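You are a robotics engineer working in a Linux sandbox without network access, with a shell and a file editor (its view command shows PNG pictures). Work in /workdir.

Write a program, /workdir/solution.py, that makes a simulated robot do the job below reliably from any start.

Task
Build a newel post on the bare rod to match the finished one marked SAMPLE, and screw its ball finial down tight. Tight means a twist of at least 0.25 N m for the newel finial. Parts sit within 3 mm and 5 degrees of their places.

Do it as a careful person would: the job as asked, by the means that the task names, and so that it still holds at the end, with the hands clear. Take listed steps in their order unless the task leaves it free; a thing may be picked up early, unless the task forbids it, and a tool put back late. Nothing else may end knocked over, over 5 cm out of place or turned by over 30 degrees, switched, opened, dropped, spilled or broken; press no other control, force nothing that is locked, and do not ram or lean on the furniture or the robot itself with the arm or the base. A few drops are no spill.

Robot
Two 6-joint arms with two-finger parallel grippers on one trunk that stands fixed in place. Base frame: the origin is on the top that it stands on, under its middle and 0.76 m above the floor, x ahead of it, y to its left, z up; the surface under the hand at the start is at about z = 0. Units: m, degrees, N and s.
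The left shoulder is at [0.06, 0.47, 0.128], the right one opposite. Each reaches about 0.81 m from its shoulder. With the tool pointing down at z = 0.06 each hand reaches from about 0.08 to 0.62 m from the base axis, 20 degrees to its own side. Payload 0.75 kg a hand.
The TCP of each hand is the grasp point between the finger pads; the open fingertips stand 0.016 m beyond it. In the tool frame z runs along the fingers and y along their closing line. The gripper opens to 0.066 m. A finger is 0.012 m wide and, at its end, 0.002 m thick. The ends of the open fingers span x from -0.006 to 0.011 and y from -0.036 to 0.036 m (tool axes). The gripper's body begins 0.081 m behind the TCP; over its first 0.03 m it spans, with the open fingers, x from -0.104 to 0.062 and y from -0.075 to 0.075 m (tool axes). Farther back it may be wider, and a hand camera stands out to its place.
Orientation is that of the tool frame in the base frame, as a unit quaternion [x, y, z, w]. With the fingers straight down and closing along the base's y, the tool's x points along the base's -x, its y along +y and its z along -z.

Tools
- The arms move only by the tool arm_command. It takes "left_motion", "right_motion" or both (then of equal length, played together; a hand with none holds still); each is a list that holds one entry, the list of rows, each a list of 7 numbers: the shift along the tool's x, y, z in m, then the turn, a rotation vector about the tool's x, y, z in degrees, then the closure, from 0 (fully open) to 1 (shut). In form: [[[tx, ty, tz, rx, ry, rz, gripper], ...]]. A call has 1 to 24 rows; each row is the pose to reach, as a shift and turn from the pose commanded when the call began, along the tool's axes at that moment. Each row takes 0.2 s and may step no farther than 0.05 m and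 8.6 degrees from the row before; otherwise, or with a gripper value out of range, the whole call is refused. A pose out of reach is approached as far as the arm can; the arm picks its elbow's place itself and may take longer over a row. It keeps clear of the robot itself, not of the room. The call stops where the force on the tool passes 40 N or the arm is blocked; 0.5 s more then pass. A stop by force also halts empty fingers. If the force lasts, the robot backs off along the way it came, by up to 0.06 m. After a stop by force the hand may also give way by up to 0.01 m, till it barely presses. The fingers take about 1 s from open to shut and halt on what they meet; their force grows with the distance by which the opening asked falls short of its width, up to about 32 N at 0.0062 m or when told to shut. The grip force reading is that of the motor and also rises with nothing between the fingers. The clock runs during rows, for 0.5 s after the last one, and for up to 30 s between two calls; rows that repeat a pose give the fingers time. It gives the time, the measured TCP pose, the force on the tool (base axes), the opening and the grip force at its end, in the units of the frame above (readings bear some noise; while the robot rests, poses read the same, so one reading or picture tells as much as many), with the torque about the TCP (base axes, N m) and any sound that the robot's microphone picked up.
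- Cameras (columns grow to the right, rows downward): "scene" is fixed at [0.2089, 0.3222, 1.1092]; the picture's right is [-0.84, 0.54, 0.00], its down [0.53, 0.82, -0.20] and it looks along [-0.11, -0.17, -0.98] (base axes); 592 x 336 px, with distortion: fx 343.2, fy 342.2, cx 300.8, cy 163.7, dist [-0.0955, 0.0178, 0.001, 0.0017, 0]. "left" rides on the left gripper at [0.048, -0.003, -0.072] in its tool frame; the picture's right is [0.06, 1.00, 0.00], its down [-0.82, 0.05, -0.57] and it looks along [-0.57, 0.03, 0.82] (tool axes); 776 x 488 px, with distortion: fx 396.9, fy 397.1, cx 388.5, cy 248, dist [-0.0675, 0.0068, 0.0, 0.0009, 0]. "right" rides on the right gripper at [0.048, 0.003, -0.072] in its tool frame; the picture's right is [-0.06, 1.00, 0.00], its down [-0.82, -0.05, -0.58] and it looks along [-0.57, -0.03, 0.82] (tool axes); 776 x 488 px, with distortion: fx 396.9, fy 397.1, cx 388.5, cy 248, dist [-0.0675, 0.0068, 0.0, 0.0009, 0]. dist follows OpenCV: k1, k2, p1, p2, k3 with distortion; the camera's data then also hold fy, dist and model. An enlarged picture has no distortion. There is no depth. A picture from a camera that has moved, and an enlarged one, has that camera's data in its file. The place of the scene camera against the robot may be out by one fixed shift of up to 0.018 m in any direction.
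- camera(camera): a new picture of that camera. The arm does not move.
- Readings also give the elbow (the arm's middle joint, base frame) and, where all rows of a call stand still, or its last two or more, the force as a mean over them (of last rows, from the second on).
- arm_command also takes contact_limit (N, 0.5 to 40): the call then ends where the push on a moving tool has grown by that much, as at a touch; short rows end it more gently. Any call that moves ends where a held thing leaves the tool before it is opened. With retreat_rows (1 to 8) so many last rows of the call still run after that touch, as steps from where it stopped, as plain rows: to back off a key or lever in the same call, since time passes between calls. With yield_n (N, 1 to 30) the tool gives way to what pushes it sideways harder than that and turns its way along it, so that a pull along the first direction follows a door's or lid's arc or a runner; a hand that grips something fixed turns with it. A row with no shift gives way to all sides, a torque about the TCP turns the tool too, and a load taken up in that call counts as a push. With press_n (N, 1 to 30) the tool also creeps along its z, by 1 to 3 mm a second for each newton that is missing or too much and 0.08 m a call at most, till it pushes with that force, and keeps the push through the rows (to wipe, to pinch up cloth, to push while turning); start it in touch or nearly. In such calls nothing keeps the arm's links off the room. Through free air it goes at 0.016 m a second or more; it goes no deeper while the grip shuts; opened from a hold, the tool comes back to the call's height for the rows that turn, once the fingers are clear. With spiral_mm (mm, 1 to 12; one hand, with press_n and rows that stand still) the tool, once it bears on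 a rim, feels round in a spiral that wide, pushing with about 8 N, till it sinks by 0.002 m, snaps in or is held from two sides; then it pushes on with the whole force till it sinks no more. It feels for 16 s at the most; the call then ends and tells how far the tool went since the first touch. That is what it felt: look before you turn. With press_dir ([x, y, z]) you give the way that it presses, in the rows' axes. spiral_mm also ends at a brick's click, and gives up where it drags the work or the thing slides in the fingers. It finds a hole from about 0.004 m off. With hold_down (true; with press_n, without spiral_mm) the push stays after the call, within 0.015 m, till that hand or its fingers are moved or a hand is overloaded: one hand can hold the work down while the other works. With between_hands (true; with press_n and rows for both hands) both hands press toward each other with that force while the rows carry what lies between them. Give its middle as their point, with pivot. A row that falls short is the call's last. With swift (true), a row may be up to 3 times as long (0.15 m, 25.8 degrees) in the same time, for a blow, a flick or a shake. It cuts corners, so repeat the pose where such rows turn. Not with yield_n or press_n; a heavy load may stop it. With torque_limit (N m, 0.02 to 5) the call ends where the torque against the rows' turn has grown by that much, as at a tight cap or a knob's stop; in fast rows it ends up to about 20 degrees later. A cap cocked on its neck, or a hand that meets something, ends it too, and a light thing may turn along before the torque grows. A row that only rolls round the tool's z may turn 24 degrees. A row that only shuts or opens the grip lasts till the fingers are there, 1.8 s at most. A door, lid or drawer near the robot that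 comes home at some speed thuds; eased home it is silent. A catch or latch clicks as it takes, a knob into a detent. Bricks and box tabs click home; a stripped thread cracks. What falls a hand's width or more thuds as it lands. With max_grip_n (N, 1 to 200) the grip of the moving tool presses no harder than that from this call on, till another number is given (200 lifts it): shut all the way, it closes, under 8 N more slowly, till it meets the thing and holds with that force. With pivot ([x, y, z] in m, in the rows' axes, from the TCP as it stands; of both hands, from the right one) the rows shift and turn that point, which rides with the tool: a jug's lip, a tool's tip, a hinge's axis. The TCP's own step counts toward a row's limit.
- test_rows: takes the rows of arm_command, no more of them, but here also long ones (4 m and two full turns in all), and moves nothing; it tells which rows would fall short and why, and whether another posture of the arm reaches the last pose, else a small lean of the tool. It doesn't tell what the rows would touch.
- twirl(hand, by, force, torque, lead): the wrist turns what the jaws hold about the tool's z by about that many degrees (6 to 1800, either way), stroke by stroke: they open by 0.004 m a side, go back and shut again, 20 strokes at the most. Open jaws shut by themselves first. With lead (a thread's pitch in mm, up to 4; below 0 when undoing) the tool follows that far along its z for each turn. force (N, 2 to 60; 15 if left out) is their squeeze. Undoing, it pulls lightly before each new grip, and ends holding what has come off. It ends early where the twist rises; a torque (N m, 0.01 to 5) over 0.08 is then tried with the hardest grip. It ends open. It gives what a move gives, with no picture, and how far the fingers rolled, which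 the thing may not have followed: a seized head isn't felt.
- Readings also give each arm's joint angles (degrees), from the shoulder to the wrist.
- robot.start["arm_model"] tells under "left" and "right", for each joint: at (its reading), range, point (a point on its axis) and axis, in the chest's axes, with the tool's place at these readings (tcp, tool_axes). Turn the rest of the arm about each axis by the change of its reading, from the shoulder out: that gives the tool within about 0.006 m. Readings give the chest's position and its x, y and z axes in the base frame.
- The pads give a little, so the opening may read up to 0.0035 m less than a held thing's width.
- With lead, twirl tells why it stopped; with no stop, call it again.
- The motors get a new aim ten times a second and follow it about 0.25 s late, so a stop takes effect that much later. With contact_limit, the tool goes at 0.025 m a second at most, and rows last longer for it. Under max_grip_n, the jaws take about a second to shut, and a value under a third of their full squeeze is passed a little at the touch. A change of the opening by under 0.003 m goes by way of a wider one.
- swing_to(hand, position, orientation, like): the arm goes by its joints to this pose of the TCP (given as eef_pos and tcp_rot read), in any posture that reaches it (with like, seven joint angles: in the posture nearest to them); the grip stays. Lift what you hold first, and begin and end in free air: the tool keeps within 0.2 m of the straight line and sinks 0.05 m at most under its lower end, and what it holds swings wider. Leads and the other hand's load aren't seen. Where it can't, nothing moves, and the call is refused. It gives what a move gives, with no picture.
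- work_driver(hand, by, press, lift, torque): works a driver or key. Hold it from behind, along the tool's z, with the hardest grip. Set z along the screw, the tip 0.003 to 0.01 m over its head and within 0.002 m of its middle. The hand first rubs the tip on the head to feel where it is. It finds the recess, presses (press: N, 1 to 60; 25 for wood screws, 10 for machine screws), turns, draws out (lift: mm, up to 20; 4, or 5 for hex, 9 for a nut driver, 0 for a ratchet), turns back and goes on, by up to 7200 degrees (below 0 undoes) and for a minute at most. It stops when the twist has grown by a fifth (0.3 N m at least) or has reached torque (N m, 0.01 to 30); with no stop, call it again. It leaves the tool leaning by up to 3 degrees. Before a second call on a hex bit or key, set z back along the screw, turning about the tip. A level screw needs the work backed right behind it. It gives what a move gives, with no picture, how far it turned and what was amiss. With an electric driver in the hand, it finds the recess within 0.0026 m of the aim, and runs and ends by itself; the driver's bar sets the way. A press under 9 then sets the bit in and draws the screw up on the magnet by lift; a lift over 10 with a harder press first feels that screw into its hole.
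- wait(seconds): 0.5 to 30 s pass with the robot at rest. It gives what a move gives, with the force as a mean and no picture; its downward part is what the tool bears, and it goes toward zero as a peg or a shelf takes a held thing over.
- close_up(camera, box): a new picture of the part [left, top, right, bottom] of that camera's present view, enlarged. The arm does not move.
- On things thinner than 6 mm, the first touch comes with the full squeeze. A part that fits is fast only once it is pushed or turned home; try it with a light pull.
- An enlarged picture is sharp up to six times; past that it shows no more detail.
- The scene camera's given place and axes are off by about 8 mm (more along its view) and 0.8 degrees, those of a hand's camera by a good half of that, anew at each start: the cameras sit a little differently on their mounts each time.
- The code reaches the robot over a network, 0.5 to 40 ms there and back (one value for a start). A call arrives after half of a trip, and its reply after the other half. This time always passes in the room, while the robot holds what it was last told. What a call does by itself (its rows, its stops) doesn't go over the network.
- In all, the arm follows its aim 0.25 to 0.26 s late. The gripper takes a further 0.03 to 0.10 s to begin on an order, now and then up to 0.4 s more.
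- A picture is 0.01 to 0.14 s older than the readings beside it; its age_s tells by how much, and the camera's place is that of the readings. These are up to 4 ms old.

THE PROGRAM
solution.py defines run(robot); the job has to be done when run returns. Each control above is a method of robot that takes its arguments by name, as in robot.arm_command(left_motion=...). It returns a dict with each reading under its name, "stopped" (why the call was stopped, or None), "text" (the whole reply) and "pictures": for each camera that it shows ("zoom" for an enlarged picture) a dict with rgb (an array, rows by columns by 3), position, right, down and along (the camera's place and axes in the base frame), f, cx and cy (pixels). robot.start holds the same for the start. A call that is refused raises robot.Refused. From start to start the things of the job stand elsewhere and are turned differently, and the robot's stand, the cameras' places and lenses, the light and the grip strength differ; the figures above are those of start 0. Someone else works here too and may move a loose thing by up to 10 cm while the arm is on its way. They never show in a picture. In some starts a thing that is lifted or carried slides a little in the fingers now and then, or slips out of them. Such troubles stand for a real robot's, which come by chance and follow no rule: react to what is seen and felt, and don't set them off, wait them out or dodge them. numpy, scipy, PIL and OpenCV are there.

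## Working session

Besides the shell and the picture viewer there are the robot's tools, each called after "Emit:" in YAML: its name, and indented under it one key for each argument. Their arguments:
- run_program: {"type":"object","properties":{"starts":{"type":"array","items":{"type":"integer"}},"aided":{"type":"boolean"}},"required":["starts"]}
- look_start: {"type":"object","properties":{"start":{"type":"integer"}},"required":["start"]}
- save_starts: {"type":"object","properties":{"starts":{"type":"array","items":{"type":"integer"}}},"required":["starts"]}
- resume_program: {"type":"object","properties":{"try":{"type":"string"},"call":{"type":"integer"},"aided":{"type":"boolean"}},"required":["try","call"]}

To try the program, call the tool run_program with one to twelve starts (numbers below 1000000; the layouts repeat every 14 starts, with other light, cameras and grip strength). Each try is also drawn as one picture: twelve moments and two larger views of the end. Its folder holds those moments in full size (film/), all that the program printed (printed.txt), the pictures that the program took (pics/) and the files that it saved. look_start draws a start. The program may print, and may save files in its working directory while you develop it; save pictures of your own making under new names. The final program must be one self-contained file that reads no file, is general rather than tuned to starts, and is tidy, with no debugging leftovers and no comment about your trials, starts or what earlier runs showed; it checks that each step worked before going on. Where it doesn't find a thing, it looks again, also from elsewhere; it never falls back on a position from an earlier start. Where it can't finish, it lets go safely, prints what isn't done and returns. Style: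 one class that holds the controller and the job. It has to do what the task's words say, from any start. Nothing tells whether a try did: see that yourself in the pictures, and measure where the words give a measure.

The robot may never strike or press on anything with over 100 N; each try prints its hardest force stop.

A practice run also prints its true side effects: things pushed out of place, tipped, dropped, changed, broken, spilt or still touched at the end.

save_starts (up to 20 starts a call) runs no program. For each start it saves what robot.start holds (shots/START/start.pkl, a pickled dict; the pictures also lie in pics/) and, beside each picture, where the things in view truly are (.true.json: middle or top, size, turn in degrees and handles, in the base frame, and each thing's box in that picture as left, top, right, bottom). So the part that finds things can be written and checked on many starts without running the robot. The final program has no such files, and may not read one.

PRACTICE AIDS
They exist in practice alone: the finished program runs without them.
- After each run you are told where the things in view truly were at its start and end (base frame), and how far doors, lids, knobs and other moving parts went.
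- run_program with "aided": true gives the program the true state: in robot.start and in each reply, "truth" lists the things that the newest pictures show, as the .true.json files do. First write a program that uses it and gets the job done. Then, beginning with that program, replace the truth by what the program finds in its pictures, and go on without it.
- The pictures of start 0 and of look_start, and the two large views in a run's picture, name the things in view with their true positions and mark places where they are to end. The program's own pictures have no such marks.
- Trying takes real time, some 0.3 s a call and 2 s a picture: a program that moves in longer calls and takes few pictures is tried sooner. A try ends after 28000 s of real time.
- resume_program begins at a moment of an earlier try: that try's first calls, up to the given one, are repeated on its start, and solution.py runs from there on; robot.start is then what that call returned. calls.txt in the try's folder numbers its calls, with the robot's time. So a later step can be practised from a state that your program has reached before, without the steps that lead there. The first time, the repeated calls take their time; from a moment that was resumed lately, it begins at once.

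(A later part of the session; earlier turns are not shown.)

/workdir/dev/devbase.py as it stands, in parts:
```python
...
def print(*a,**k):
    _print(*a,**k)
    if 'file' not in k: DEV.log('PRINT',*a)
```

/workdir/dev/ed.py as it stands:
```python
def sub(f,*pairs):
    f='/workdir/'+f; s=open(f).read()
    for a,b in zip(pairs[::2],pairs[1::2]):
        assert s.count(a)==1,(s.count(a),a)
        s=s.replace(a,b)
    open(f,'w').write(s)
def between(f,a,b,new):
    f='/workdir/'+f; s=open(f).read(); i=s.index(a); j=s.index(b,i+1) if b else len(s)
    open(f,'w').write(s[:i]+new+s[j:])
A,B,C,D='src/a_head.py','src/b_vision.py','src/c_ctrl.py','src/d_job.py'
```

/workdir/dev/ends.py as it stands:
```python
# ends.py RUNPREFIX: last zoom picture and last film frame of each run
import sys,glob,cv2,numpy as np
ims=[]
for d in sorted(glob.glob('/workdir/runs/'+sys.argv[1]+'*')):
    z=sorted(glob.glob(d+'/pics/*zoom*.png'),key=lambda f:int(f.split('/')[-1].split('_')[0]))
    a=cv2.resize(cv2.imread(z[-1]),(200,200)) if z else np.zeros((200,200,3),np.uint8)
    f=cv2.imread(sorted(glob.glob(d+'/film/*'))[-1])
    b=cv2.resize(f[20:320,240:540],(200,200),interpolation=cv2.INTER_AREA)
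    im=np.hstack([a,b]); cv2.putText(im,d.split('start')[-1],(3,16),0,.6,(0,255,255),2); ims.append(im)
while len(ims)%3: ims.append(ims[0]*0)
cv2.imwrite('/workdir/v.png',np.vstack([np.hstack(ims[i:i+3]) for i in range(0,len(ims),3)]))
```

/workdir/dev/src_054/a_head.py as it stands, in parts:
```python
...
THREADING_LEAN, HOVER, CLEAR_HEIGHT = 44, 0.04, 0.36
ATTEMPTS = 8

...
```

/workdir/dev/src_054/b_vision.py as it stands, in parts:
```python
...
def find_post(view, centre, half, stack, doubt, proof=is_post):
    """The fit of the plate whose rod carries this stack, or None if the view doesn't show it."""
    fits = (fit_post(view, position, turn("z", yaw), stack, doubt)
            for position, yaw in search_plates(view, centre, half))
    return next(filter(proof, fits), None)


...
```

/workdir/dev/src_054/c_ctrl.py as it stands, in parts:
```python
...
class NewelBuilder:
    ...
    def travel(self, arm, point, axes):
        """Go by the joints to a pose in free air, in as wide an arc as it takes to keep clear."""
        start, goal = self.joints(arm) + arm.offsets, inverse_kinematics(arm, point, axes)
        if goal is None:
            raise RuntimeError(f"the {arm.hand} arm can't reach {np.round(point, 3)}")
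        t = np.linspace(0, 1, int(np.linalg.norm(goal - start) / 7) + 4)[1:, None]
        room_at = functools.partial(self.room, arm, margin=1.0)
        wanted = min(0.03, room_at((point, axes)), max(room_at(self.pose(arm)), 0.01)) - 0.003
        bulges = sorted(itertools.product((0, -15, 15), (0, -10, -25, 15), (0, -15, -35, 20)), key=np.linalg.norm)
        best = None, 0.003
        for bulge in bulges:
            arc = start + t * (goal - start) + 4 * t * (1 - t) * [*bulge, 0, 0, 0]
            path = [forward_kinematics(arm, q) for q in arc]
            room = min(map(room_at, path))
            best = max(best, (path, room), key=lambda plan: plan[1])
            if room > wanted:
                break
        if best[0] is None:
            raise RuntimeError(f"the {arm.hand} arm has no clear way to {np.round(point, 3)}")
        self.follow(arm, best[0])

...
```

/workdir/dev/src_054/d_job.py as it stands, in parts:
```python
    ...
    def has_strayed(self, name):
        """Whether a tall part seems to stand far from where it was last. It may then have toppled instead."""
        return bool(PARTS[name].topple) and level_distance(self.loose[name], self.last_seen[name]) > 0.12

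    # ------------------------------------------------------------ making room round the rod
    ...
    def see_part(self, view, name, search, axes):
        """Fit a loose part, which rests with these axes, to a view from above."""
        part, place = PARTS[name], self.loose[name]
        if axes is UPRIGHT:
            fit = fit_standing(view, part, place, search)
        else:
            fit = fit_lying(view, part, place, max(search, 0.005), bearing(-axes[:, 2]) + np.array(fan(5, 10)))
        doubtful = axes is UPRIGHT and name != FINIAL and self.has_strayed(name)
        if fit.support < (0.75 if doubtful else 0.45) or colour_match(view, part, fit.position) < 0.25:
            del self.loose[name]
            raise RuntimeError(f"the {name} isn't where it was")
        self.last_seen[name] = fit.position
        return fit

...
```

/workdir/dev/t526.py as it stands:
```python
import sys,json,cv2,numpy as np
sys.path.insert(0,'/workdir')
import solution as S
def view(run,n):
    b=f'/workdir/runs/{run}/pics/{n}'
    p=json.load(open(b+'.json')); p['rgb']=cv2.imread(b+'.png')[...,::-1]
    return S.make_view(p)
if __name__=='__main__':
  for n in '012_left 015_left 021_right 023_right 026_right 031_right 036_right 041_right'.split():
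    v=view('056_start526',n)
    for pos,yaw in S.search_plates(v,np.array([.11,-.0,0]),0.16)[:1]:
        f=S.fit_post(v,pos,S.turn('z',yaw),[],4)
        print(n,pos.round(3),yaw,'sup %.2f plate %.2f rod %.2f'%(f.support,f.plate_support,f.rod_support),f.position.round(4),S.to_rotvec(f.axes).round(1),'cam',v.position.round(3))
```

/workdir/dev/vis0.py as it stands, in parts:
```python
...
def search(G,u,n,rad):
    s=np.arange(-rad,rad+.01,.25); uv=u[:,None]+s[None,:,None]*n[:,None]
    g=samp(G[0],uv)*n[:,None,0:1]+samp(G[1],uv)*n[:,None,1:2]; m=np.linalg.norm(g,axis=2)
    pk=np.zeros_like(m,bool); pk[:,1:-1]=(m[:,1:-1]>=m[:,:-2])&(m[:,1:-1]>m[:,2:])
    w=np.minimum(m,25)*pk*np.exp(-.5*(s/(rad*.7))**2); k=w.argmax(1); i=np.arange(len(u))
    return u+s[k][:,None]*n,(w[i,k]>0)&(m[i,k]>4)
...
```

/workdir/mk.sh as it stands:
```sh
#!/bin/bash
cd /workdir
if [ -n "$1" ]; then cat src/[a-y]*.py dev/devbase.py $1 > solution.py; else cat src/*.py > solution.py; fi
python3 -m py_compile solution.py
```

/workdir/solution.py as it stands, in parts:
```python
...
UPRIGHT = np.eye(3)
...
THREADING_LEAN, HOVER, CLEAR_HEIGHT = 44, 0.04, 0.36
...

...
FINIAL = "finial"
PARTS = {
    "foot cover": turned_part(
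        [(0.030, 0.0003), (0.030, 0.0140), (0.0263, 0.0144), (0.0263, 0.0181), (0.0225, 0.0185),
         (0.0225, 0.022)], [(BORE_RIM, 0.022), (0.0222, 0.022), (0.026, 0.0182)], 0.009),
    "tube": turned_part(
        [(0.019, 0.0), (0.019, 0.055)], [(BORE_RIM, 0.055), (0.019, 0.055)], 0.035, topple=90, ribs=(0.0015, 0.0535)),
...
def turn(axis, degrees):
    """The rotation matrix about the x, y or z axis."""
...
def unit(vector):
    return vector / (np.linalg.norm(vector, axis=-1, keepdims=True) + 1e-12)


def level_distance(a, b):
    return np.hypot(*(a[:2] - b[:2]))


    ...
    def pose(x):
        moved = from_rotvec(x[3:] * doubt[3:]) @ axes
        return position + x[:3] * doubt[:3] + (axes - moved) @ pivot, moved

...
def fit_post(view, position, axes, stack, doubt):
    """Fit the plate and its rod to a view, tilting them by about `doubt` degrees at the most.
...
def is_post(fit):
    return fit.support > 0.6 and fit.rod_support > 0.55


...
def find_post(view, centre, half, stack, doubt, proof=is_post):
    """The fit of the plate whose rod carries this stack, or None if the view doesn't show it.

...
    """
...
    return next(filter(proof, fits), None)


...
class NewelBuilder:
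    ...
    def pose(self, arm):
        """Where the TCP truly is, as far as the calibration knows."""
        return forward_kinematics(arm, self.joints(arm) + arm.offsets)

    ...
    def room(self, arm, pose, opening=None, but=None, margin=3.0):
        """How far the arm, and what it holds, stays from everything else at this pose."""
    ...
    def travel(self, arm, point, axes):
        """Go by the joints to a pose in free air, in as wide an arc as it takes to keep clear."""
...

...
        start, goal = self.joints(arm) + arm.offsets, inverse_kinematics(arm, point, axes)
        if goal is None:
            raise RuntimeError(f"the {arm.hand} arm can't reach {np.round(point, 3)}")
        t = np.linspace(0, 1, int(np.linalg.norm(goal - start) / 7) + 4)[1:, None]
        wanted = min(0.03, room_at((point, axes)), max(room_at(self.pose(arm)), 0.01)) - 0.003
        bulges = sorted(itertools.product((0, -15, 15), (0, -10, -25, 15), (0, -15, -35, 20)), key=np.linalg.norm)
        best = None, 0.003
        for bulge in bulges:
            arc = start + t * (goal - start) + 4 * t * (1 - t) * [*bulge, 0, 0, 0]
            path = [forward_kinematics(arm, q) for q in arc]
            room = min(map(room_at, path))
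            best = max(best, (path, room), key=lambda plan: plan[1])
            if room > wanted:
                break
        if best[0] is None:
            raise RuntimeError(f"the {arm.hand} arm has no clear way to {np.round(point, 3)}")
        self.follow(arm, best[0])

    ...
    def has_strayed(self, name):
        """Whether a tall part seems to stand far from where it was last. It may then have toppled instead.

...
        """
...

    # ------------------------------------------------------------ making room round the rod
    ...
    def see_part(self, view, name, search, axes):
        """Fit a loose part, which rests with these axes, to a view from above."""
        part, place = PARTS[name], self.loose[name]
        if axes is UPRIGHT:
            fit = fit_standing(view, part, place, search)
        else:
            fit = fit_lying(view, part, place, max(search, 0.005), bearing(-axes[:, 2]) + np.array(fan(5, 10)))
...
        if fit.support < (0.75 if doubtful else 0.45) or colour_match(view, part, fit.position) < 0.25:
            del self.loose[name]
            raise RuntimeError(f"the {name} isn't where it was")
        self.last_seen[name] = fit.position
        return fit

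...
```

Emit:
resume_program:
  try: "056_start525"
  call: 569
  aided: true

```text
start 525: the program ran to its end; ended at 896 s after 4 calls; force stops 1, the hardest at 41 N; side effects: none; picture: runs/057_start525/film.png
truly, at the start (base frame, m): 
truly, at the end (base frame, m): newel foot plate middle [0.156, -0.026, 0.118], turned -99.0 degrees; newel foot cover middle [0.155, -0.026, 0.021], turned 125.0 degrees; newel tube middle [0.155, -0.026, 0.06], turned -98.0 degrees; newel collar middle [0.155, -0.026, 0.095], turned 106.0 degrees; newel urn middle [0.155, -0.025, 0.133], turned -100.0 degrees; newel bead middle [0.155, -0.026, 0.186], turned -84.0 degrees; newel neck ring middle [0.156, -0.025, 0.217], turned -93.0 degrees; newel finial middle [0.012, 0.135, 0.037], turned 70.0 degrees; newel parts board middle [0.096, 0.198, 0.008], turned -89.0 degrees; stone chip middle [0.267, 0.267, 0.004], turned 69.0 degrees; sheet offcut middle [0.252, 0.302, 0.001], turned -90.0 degrees; stone chip middle [0.29, 0.278, 0.005], turned -32.0 degrees; stone chip middle [0.309, 0.058, 0.005], turned -160.0 degrees; angle iron middle [0.299, -0.159, 0.018], turned 171.0 degrees; scrap plate middle [0.296, -0.242, 0.002], turned -90.0 degrees; stone chip middle [0.31, -0.12, 0.008], turned -59.0 degrees
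stopped stopped in row 22 (left hand): the force on the tool passed its limit at 41 N (the readings are from after the stop); the commanded pose is now the measured one
t 895.8
left_eef_pos [0.1305, 0.1561, 0.0365]
left_tcp_rot [0.644, 0.757, -0.112, 0.004]
left_contact_force [-1.9, 1.3, -0.6]
left_moment [-0.22, -0.4, -0.1]
left_gripper_width 0.0661
left_finger_force 0.0
left_joint angles [70.6, 1.6, 0.0, 128.9, 15.8, 43.7, -21.2]
left_elbow [0.0835, 0.4045, 0.4258]
left joints allow a turn about the tool's z of [150.0, -190.0]
```

```bash
cd /workdir && ./mk.sh && python3 - <<'EOF'
exec(open('/workdir/dev/ed.py').read())
sub(C,
'''        """Go by the joints to a pose in free air, in as wide an arc as it takes to keep clear."""
        start, goal''','''        """Go by the joints to a pose in free air, in as wide an arc as it takes to keep clear."""
        def room_at(pose):
            return min(self.room(arm, pose, margin=1.0), pose[0][2] - lowest)

        lowest = min(0.1, point[2], self.pose(arm)[0][2]) - 0.03
        start, goal''',
'''        room_at = functools.partial(self.room, arm, margin=1.0)
''','')
sub(B,
'''    """The fit of the plate whose rod carries this stack, or None if the view doesn't show it."""
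    fits = (fit_post(view, position, turn("z", yaw), stack, doubt)
            for position, yaw in search_plates(view, centre, half))
''','''    """The fit of the plate whose rod carries this stack, or None if the view doesn't show it.

    The more the camera's tilt is in doubt, the more its distance is too.
    """
    fits = (fit_post(view, position + farther * unit(position - view.position), turn("z", yaw), stack, doubt)
            for position, yaw in search_plates(view, centre, half) for farther in (0, 0.006 * doubt, -0.006 * doubt))
''')
sub(D,
'''        """Whether a tall part seems to stand far from where it was last. It may then have toppled instead."""
        return bool(PARTS[name].topple) and level_distance(self.loose[name], self.last_seen[name]) > 0.12
''','''        """Whether a tall part seems to stand far from where it was last. It may then have toppled instead.

        The finial is known by its ball, whether it stands or lies.
        """
        far = level_distance(self.loose[name], self.last_seen[name]) > 0.12
        return far and name != FINIAL and PARTS[name].topple is not None
''',
'''axes is UPRIGHT and name != FINIAL and self.has_strayed(name)''','''axes is UPRIGHT and self.has_strayed(name)''')
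sub(A,'ATTEMPTS = 8','ATTEMPTS = 14')
EOF
./mk.sh && awk 'length>120' solution.py | wc -l
cat > dev/t526b.py <<'EOF'
import sys,glob,numpy as np
sys.path.insert(0,'/workdir/dev')
from t526 import view,S
from multiprocessing import Pool
def job(a):
    run,n=a
    v=view(run,n); out=[]
    pos,yaw=S.search_plates(v,np.array([.135,-.02,0]),0.12)[0]
    for far in (0,.024,-.024):
        f=S.fit_post(v,pos+far*S.unit(pos-v.position),S.turn('z',yaw),[],4); out.append((S.is_post(f),round(f.support,2),round(1000*f.position[2])))
    return run,n,out
jobs=[('056_start526',n) for n in '021_right 023_right 026_right 031_right 036_right 041_right'.split()]
for d in sorted(glob.glob('/workdir/runs/05[456]_*')):
    fs=sorted([f for f in glob.glob(d+'/pics/*.png') if '/000_' not in f],key=lambda f:int(f.split('/')[-1].split('_')[0]))
    jobs+=[(d.split('/')[-1],f.split('/')[-1][:-4]) for f in (fs[6],fs[7])]
with Pool(2) as p: res=p.map(job,jobs)
for r in res[:6]: print(r[1],[tuple(map(float,o)) for o in r[2]])
zs=[]
for r in res[6:]:
    ok=[o for o in r[2] if o[0]]
    if ok: zs.append(ok[0][2])
    if not r[2][0][0]: print(r[0],r[1],[tuple(map(float,o)) for o in r[2]])
print(sorted(zs))
EOF
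timeout 280 python3 dev/t526b.py
```

```text
0
021_right [(1.0, 0.95, -15.0), (1.0, 0.96, -15.0), (0.0, 0.31, 25.0)]
023_right [(1.0, 0.98, -19.0), (1.0, 0.98, -19.0), (0.0, 0.34, 27.0)]
026_right [(0.0, 0.53, -14.0), (1.0, 0.94, -27.0), (0.0, 0.35, 35.0)]
031_right [(0.0, 0.43, -3.0), (1.0, 0.94, -29.0), (0.0, 0.37, 37.0)]
036_right [(0.0, 0.46, 5.0), (1.0, 0.96, -28.0), (0.0, 0.41, 32.0)]
041_right [(1.0, 0.95, -28.0), (1.0, 0.96, -28.0), (0.0, 0.33, 39.0)]
056_start526 026_right [(0.0, 0.53, -14.0), (1.0, 0.94, -27.0), (0.0, 0.35, 35.0)]
[-27, -25, -22, -18, -18, -16, -15, -14, -13, -11, -11, -8, -8, -6, -6, -5, -5, -5, -4, -4, -4, -4, -3, -3, -3, -3, -2, -2, -1, -1, 0, 0, 0, 0, 1, 1, 1, 1, 1, 2, 2, 2, 2, 2, 2, 3, 3, 3, 3, 4, 4, 5, 5, 6, 6, 6, 7, 7, 7, 7, 8, 8, 8, 9, 9, 10, 10, 10, 11, 13, 15, 18]
```

```bash
cd /workdir && ./mk.sh && cp solution.py dev/final_058.py && mkdir -p dev/src_058 && cp src/*.py dev/src_058/ && diff dev/final_054.py solution.py
```

```text
55c55
< ATTEMPTS = 8
---
> ATTEMPTS = 14
731,733c731,736
<     """The fit of the plate whose rod carries this stack, or None if the view doesn't show it."""
<     fits = (fit_post(view, position, turn("z", yaw), stack, doubt)
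<             for position, yaw in search_plates(view, centre, half))
---
>     """The fit of the plate whose rod carries this stack, or None if the view doesn't show it.
> 
>     The more the camera's tilt is in doubt, the more its distance is too.
>     """
>     fits = (fit_post(view, position + farther * unit(position - view.position), turn("z", yaw), stack, doubt)
>             for position, yaw in search_plates(view, centre, half) for farther in (0, 0.006 * doubt, -0.006 * doubt))
1143a1147,1150
>         def room_at(pose):
>             return min(self.room(arm, pose, margin=1.0), pose[0][2] - lowest)
> 
>         lowest = min(0.1, point[2], self.pose(arm)[0][2]) - 0.03
1148d1154
<         room_at = functools.partial(self.room, arm, margin=1.0)
1435,1436c1441,1446
<         """Whether a tall part seems to stand far from where it was last. It may then have toppled instead."""
<         return bool(PARTS[name].topple) and level_distance(self.loose[name], self.last_seen[name]) > 0.12
---
>         """Whether a tall part seems to stand far from where it was last. It may then have toppled instead.
> 
>         The finial is known by its ball, whether it stands or lies.
>         """
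>         far = level_distance(self.loose[name], self.last_seen[name]) > 0.12
>         return far and name != FINIAL and PARTS[name].topple is not None
1533c1543
<         doubtful = axes is UPRIGHT and name != FINIAL and self.has_strayed(name)
---
>         doubtful = axes is UPRIGHT and self.has_strayed(name)
```

Emit:
run_program:
  starts: [526,537,538,539,540,541,542,543,544,545,546,547]

```text
start 526: the program ran to its end; ended at 771 s after 519 calls; force stops 0; side effects: none; picture: runs/058_start526/film.png
truly, at the start (base frame, m): newel foot plate middle [0.133, -0.03, 0.118], turned -94.0 degrees; newel foot cover middle [0.077, 0.119, 0.026], turned -89.0 degrees; newel tube middle [0.144, 0.28, 0.043], turned -89.0 degrees; newel collar middle [0.014, 0.277, 0.023], turned -89.0 degrees; newel urn middle [0.146, 0.195, 0.045], turned -89.0 degrees; newel bead middle [0.063, 0.213, 0.038], turned -89.0 degrees; newel neck ring middle [0.001, 0.157, 0.023], turned -89.0 degrees; newel finial middle [0.157, 0.11, 0.045], turned -89.0 degrees; gear wheel middle [0.512, -0.521, 0.04], turned -90.0 degrees; cement flake middle [0.394, -0.38, 0.002], turned 29.0 degrees; cement flake middle [0.458, -0.39, 0.002], turned 71.0 degrees; cement flake middle [0.448, -0.354, 0.002], turned 48.0 degrees; cement flake middle [0.482, -0.376, 0.002], turned -57.0 degrees; cement flake middle [0.487, -0.335, 0.002], turned 35.0 degrees; wire end middle [0.461, -0.314, 0.001], turned -47.0 degrees; cement flake middle [0.426, -0.3, 0.002], turned 13.0 degrees
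truly, at the end (base frame, m): 
Setback: the tube slipped out of the fingers.
Setback: the collar isn't where it was.
Setback: the urn slipped out of the fingers.
The post is built, and its finial is screwed down with 0.43 N m.

start 537: the program ran to its end; ended at 687 s after 479 calls; force stops 0; side effects: none; picture: runs/058_start537/film.png
truly, at the start (base frame, m): newel foot plate middle [0.156, -0.011, 0.118], turned -90.0 degrees; newel foot cover middle [0.09, 0.125, 0.026], turned -90.0 degrees; newel tube middle [0.16, 0.285, 0.043], turned -90.0 degrees; newel collar middle [0.03, 0.285, 0.023], turned -90.0 degrees; newel urn middle [0.16, 0.2, 0.045], turned -90.0 degrees; newel bead middle [0.078, 0.22, 0.038], turned -90.0 degrees; newel neck ring middle [0.015, 0.165, 0.023], turned -90.0 degrees; newel finial middle [0.17, 0.115, 0.045], turned -90.0 degrees; gear wheel middle [0.512, -0.521, 0.04], turned -90.0 degrees; cement flake middle [0.394, -0.38, 0.002], turned 29.0 degrees; cement flake middle [0.458, -0.39, 0.002], turned 71.0 degrees; cement flake middle [0.448, -0.354, 0.002], turned 48.0 degrees; cement flake middle [0.482, -0.376, 0.002], turned -57.0 degrees; clamp nut middle [0.34, 0.317, 0.03], turned -6.0 degrees; wire end middle [0.461, -0.314, 0.001], turned -47.0 degrees; ball finial middle [0.229, 0.521, 0.031], turned 37.0 degrees
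truly, at the end (base frame, m): 
The post is built, and its finial is screwed down with 0.41 N m.

start 538: the program ran to its end; ended at 749 s after 495 calls; force stops 0; side effects: none; picture: runs/058_start538/film.png
truly, at the start (base frame, m): newel foot plate middle [0.148, -0.023, 0.118], turned -98.0 degrees; newel foot cover middle [0.079, 0.126, 0.026], turned -91.0 degrees; newel tube middle [0.151, 0.285, 0.043], turned -91.0 degrees; newel collar middle [0.021, 0.287, 0.023], turned -91.0 degrees; newel urn middle [0.15, 0.2, 0.045], turned -91.0 degrees; newel bead middle [0.069, 0.221, 0.038], turned -91.0 degrees; newel neck ring middle [0.005, 0.167, 0.023], turned -91.0 degrees; newel finial middle [0.159, 0.115, 0.045], turned -91.0 degrees; gear wheel middle [0.512, -0.521, 0.04], turned -90.0 degrees; cement flake middle [0.394, -0.38, 0.002], turned 29.0 degrees; cement flake middle [0.458, -0.39, 0.002], turned 71.0 degrees; cement flake middle [0.448, -0.354, 0.002], turned 48.0 degrees; cement flake middle [0.482, -0.376, 0.002], turned -57.0 degrees; wire end middle [0.461, -0.314, 0.001], turned -47.0 degrees; cement flake middle [0.426, -0.3, 0.002], turned 13.0 degrees; rusty plate middle [0.296, -0.332, 0.002], turned -90.0 degrees
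truly, at the end (base frame, m): 
The post is built, and its finial is screwed down with 0.43 N m.

start 539: the program ran to its end; ended at 716 s after 489 calls; force stops 0; side effects: none; picture: runs/058_start539/film.png
truly, at the start (base frame, m): newel foot plate middle [0.156, -0.025, 0.118], turned -99.0 degrees; newel foot cover middle [0.098, 0.123, 0.026], turned -89.0 degrees; newel tube middle [0.164, 0.285, 0.043], turned -89.0 degrees; newel collar middle [0.034, 0.282, 0.023], turned -89.0 degrees; newel urn middle [0.166, 0.2, 0.045], turned -89.0 degrees; newel bead middle [0.084, 0.218, 0.038], turned -89.0 degrees; newel neck ring middle [0.022, 0.161, 0.023], turned -89.0 degrees; newel finial middle [0.179, 0.115, 0.045], turned -89.0 degrees; gear wheel middle [0.512, -0.521, 0.04], turned -90.0 degrees; cement flake middle [0.394, -0.38, 0.002], turned 29.0 degrees; cement flake middle [0.458, -0.39, 0.002], turned 71.0 degrees; cement flake middle [0.448, -0.354, 0.002], turned 48.0 degrees; cement flake middle [0.482, -0.376, 0.002], turned -57.0 degrees; wire end middle [0.461, -0.314, 0.001], turned -47.0 degrees; cement flake middle [0.426, -0.3, 0.002], turned 13.0 degrees; rusty plate middle [0.296, -0.332, 0.002], turned -90.0 degrees
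truly, at the end (base frame, m): 
truly, parts that move: pliers handle turns from 0 (shut) to 32 (open) degrees: 0 at the start, 0 to 0 on the way, 0 at the end
Setback: the urn slipped out of the fingers.
Setback: the urn slipped out of the fingers.
The post is built, and its finial is screwed down with 0.52 N m.

start 540: the program ran to its end; ended at 667 s after 457 calls; force stops 0; side effects: none; picture: runs/058_start540/film.png
truly, at the start (base frame, m): newel foot plate middle [0.133, -0.03, 0.118], turned -94.0 degrees; newel foot cover middle [0.077, 0.119, 0.026], turned -89.0 degrees; newel tube middle [0.144, 0.28, 0.043], turned -89.0 degrees; newel collar middle [0.014, 0.277, 0.023], turned -89.0 degrees; newel urn middle [0.146, 0.195, 0.045], turned -89.0 degrees; newel bead middle [0.063, 0.213, 0.038], turned -89.0 degrees; newel neck ring middle [0.001, 0.157, 0.023], turned -89.0 degrees; newel finial middle [0.157, 0.11, 0.045], turned -89.0 degrees; gear wheel middle [0.512, -0.521, 0.04], turned -90.0 degrees; cement flake middle [0.394, -0.38, 0.002], turned 29.0 degrees; cement flake middle [0.458, -0.39, 0.002], turned 71.0 degrees; cement flake middle [0.448, -0.354, 0.002], turned 48.0 degrees; cement flake middle [0.482, -0.376, 0.002], turned -57.0 degrees; wire end middle [0.461, -0.314, 0.001], turned -47.0 degrees; cement flake middle [0.426, -0.3, 0.002], turned 13.0 degrees; rusty plate middle [0.296, -0.332, 0.002], turned -90.0 degrees
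truly, at the end (base frame, m): 
The post is built, and its finial is screwed down with 0.49 N m.

start 541: the program ran to its end; ended at 715 s after 482 calls; force stops 0; side effects: none; picture: runs/058_start541/film.png
truly, at the start (base frame, m): newel foot plate middle [0.158, -0.03, 0.118], turned -100.0 degrees; newel foot cover middle [0.1, 0.122, 0.026], turned -90.0 degrees; newel tube middle [0.169, 0.283, 0.043], turned -90.0 degrees; newel collar middle [0.039, 0.282, 0.023], turned -90.0 degrees; newel urn middle [0.17, 0.198, 0.045], turned -90.0 degrees; newel bead middle [0.088, 0.217, 0.038], turned -90.0 degrees; newel neck ring middle [0.025, 0.162, 0.023], turned -90.0 degrees; newel finial middle [0.18, 0.113, 0.045], turned -90.0 degrees; gear wheel middle [0.512, -0.521, 0.04], turned -90.0 degrees; cement flake middle [0.394, -0.38, 0.002], turned 29.0 degrees; cement flake middle [0.458, -0.39, 0.002], turned 71.0 degrees; cement flake middle [0.448, -0.354, 0.002], turned 48.0 degrees; cement flake middle [0.482, -0.376, 0.002], turned -57.0 degrees; wire end middle [0.461, -0.314, 0.001], turned -47.0 degrees; cement flake middle [0.426, -0.3, 0.002], turned 13.0 degrees; rusty plate middle [0.296, -0.332, 0.002], turned -90.0 degrees
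truly, at the end (base frame, m): 
truly, parts that move: pliers handle turns from 0 (shut) to 32 (open) degrees: 0 at the start, 0 to 0 on the way, 0 at the end
The post is built, and its finial is screwed down with 0.41 N m.

start 542: the program ran to its end; ended at 672 s after 455 calls; force stops 0; side effects: none; picture: runs/058_start542/film.png
truly, at the start (base frame, m): newel foot plate middle [0.145, -0.024, 0.118], turned -98.0 degrees; newel foot cover middle [0.093, 0.134, 0.026], turned -86.0 degrees; newel tube middle [0.153, 0.298, 0.043], turned -86.0 degrees; newel collar middle [0.024, 0.29, 0.023], turned -86.0 degrees; newel urn middle [0.159, 0.214, 0.045], turned -86.0 degrees; newel bead middle [0.076, 0.228, 0.038], turned -86.0 degrees; newel neck ring middle [0.016, 0.169, 0.023], turned -86.0 degrees; newel finial middle [0.174, 0.129, 0.045], turned -86.0 degrees; gear wheel middle [0.512, -0.521, 0.04], turned -90.0 degrees; cement flake middle [0.394, -0.38, 0.002], turned 29.0 degrees; cement flake middle [0.458, -0.39, 0.002], turned 71.0 degrees; cement flake middle [0.448, -0.354, 0.002], turned 48.0 degrees; cement flake middle [0.482, -0.376, 0.002], turned -57.0 degrees; wire end middle [0.461, -0.314, 0.001], turned -47.0 degrees; cement flake middle [0.426, -0.3, 0.002], turned 13.0 degrees; rusty plate middle [0.296, -0.332, 0.002], turned -90.0 degrees
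truly, at the end (base frame, m): 
The post is built, and its finial is screwed down with 0.47 N m.

start 543: the program ran to its end; ended at 727 s after 487 calls; force stops 0; side effects: none; picture: runs/058_start543/film.png
truly, at the start (base frame, m): 
truly, at the end (base frame, m): 
Setback: the bead isn't where it was.
The post is built, and its finial is screwed down with 0.43 N m.

start 544: the program ran to its end; ended at 718 s after 494 calls; force stops 0; side effects: none; picture: runs/058_start544/film.png
truly, at the start (base frame, m): newel foot plate middle [0.136, -0.019, 0.118], turned -93.0 degrees; newel foot cover middle [0.087, 0.124, 0.026], turned -88.0 degrees; newel tube middle [0.152, 0.286, 0.043], turned -88.0 degrees; newel collar middle [0.022, 0.282, 0.023], turned -88.0 degrees; newel urn middle [0.155, 0.201, 0.045], turned -88.0 degrees; newel bead middle [0.072, 0.219, 0.038], turned -88.0 degrees; newel neck ring middle [0.011, 0.162, 0.023], turned -88.0 degrees; newel finial middle [0.167, 0.116, 0.045], turned -88.0 degrees; gear wheel middle [0.512, -0.521, 0.04], turned -90.0 degrees; cement flake middle [0.394, -0.38, 0.002], turned 29.0 degrees; cement flake middle [0.458, -0.39, 0.002], turned 71.0 degrees; cement flake middle [0.448, -0.354, 0.002], turned 48.0 degrees; cement flake middle [0.482, -0.376, 0.002], turned -57.0 degrees; wire end middle [0.461, -0.314, 0.001], turned -47.0 degrees; cement flake middle [0.426, -0.3, 0.002], turned 13.0 degrees; rusty plate middle [0.296, -0.332, 0.002], turned -90.0 degrees
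truly, at the end (base frame, m): 
truly, parts that move: pliers handle turns from 0 (shut) to 32 (open) degrees: 0 at the start, 0 to 0 on the way, 0 at the end
Setback: the collar isn't where it was.
Setback: the left arm was stopped: a pose was out of reach.
The post is built, and its finial is screwed down with 0.47 N m.

start 545: the program ran to its end; ended at 662 s after 463 calls; force stops 0; side effects: none; picture: runs/058_start545/film.png
truly, at the start (base frame, m): newel foot plate middle [0.147, -0.018, 0.118], turned -86.0 degrees; newel foot cover middle [0.078, 0.131, 0.026], turned -89.0 degrees; newel tube middle [0.145, 0.292, 0.043], turned -89.0 degrees; newel collar middle [0.015, 0.29, 0.023], turned -89.0 degrees; newel urn middle [0.147, 0.207, 0.045], turned -89.0 degrees; newel bead middle [0.065, 0.225, 0.038], turned -89.0 degrees; newel neck ring middle [0.003, 0.169, 0.023], turned -89.0 degrees; newel finial middle [0.159, 0.122, 0.045], turned -89.0 degrees; gear wheel middle [0.512, -0.521, 0.04], turned -90.0 degrees; cement flake middle [0.394, -0.38, 0.002], turned 29.0 degrees; cement flake middle [0.458, -0.39, 0.002], turned 71.0 degrees; cement flake middle [0.448, -0.354, 0.002], turned 48.0 degrees; cement flake middle [0.482, -0.376, 0.002], turned -57.0 degrees; wire end middle [0.461, -0.314, 0.001], turned -47.0 degrees; cement flake middle [0.426, -0.3, 0.002], turned 13.0 degrees; rusty plate middle [0.296, -0.332, 0.002], turned -90.0 degrees
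truly, at the end (base frame, m): 
The post is built, and its finial is screwed down with 0.39 N m.

start 546: the program ran to its end; ended at 672 s after 458 calls; force stops 0; side effects: none; picture: runs/058_start546/film.png
truly, at the start (base frame, m): newel foot plate middle [0.146, -0.022, 0.118], turned -89.0 degrees; newel foot cover middle [0.087, 0.12, 0.026], turned -90.0 degrees; newel tube middle [0.156, 0.28, 0.043], turned -90.0 degrees; newel collar middle [0.026, 0.279, 0.023], turned -90.0 degrees; newel urn middle [0.157, 0.195, 0.045], turned -90.0 degrees; newel bead middle [0.074, 0.214, 0.038], turned -90.0 degrees; newel neck ring middle [0.012, 0.159, 0.023], turned -90.0 degrees; newel finial middle [0.167, 0.11, 0.045], turned -90.0 degrees; gear wheel middle [0.512, -0.521, 0.04], turned -90.0 degrees; cement flake middle [0.394, -0.38, 0.002], turned 29.0 degrees; cement flake middle [0.458, -0.39, 0.002], turned 71.0 degrees; cement flake middle [0.448, -0.354, 0.002], turned 48.0 degrees; cement flake middle [0.482, -0.376, 0.002], turned -57.0 degrees; cement flake middle [0.487, -0.335, 0.002], turned 35.0 degrees; wire end middle [0.461, -0.314, 0.001], turned -47.0 degrees; cement flake middle [0.426, -0.3, 0.002], turned 13.0 degrees
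truly, at the end (base frame, m): 
The post is built, and its finial is screwed down with 0.46 N m.

start 547: the program ran to its end; ended at 671 s after 464 calls; force stops 0; side effects: none; picture: runs/058_start547/film.png
truly, at the start (base frame, m): newel foot plate middle [0.139, -0.016, 0.118], turned -84.0 degrees; newel foot cover middle [0.09, 0.125, 0.026], turned -90.0 degrees; newel tube middle [0.16, 0.285, 0.043], turned -90.0 degrees; newel collar middle [0.03, 0.285, 0.023], turned -90.0 degrees; newel urn middle [0.16, 0.2, 0.045], turned -90.0 degrees; newel bead middle [0.078, 0.22, 0.038], turned -90.0 degrees; newel neck ring middle [0.015, 0.165, 0.023], turned -90.0 degrees; newel finial middle [0.17, 0.115, 0.045], turned -90.0 degrees; gear wheel middle [0.512, -0.521, 0.04], turned -90.0 degrees; cement flake middle [0.394, -0.38, 0.002], turned 29.0 degrees; cement flake middle [0.458, -0.39, 0.002], turned 71.0 degrees; cement flake middle [0.448, -0.354, 0.002], turned 48.0 degrees; cement flake middle [0.487, -0.335, 0.002], turned 35.0 degrees; ball finial middle [0.229, 0.521, 0.031], turned 37.0 degrees; wire end middle [0.461, -0.314, 0.001], turned -47.0 degrees; cement flake middle [0.426, -0.3, 0.002], turned 13.0 degrees
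truly, at the end (base frame, m): 
The post is built, and its finial is screwed down with 0.41 N m.
```

```bash
cd /workdir; python3 dev/ends.py 058; cmp solution.py dev/final_058.py && python3 - <<'EOF'
import ast,re,collections
s=open('/workdir/solution.py').read(); t=ast.parse(s)
words=collections.Counter(re.findall(r'[A-Za-z_]\w*',s))
names=set()
for n in ast.walk(t):
    if isinstance(n,(ast.FunctionDef,ast.ClassDef)): names.add(n.name)
    if isinstance(n,ast.Name) and isinstance(n.ctx,ast.Store) and n.id.isupper(): names.add(n.id)
    if isinstance(n,ast.alias): names.add((n.asname or n.name).split('.')[0])
print('unused:',[n for n in names if words[n]<2])
for f in ast.walk(t):
    if isinstance(f,ast.FunctionDef):
        st={n.id for n in ast.walk(f) if isinstance(n,ast.Name) and isinstance(n.ctx,ast.Store)}|{a.arg for a in f.args.args}
        ld={n.id for n in ast.walk(f) if isinstance(n,ast.Name) and isinstance(n.ctx,ast.Load)}
        u=st-ld-{'_','self'}
        if u: print(f.name,u)
print('classes',[n.name for n in ast.walk(t) if isinstance(n,ast.ClassDef)],'lines',s.count('\n'))
print([l for l in s.splitlines() if re.search(r'\bopen\(|truth|pickle|imwrite|imread|TODO|debug|trial',l)])
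EOF
tail -4 solution.py
```

```text
unused: ['__init__']
classes ['NewelBuilder'] lines 2092
[]


def run(robot):
    NewelBuilder(robot).run()
```

View /workdir/v.png

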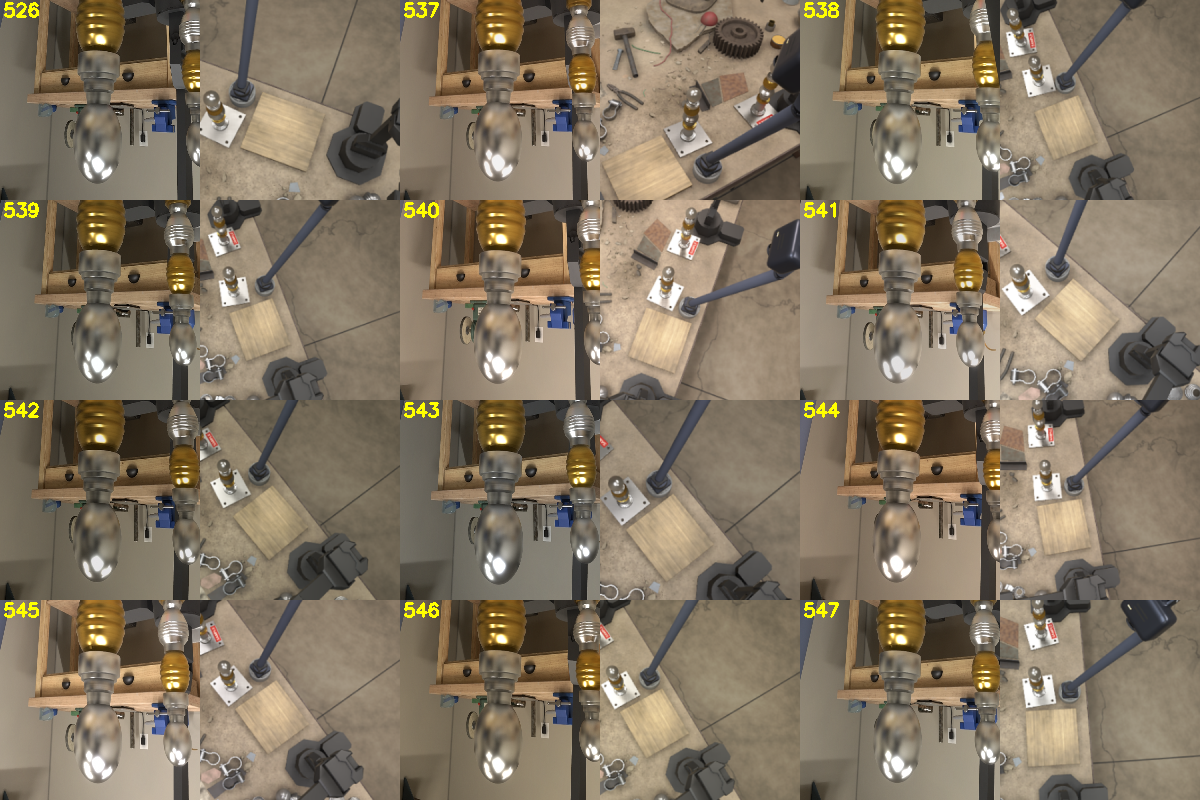

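```bash
cd /workdir && python3 dev/ends.py 056 && cmp solution.py runs/058_start547/solution.py && echo same
```

```text
same
```

View /workdir/v.png

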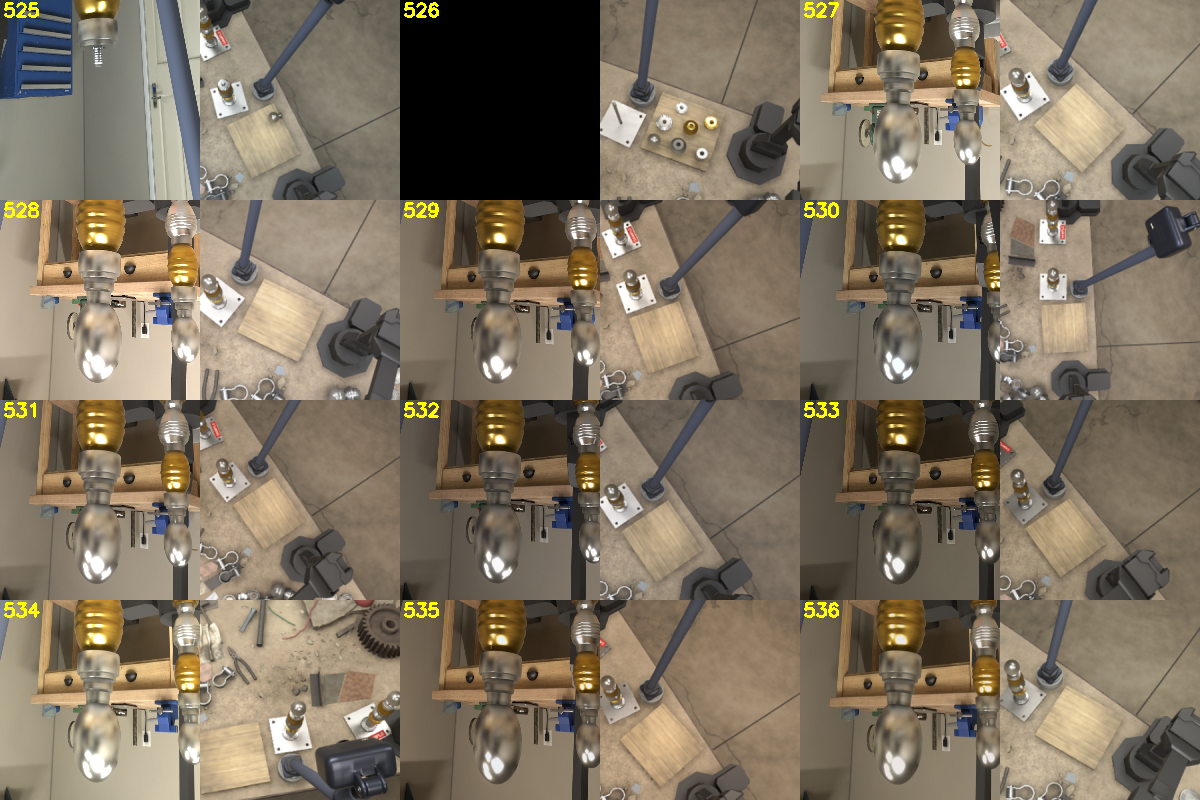

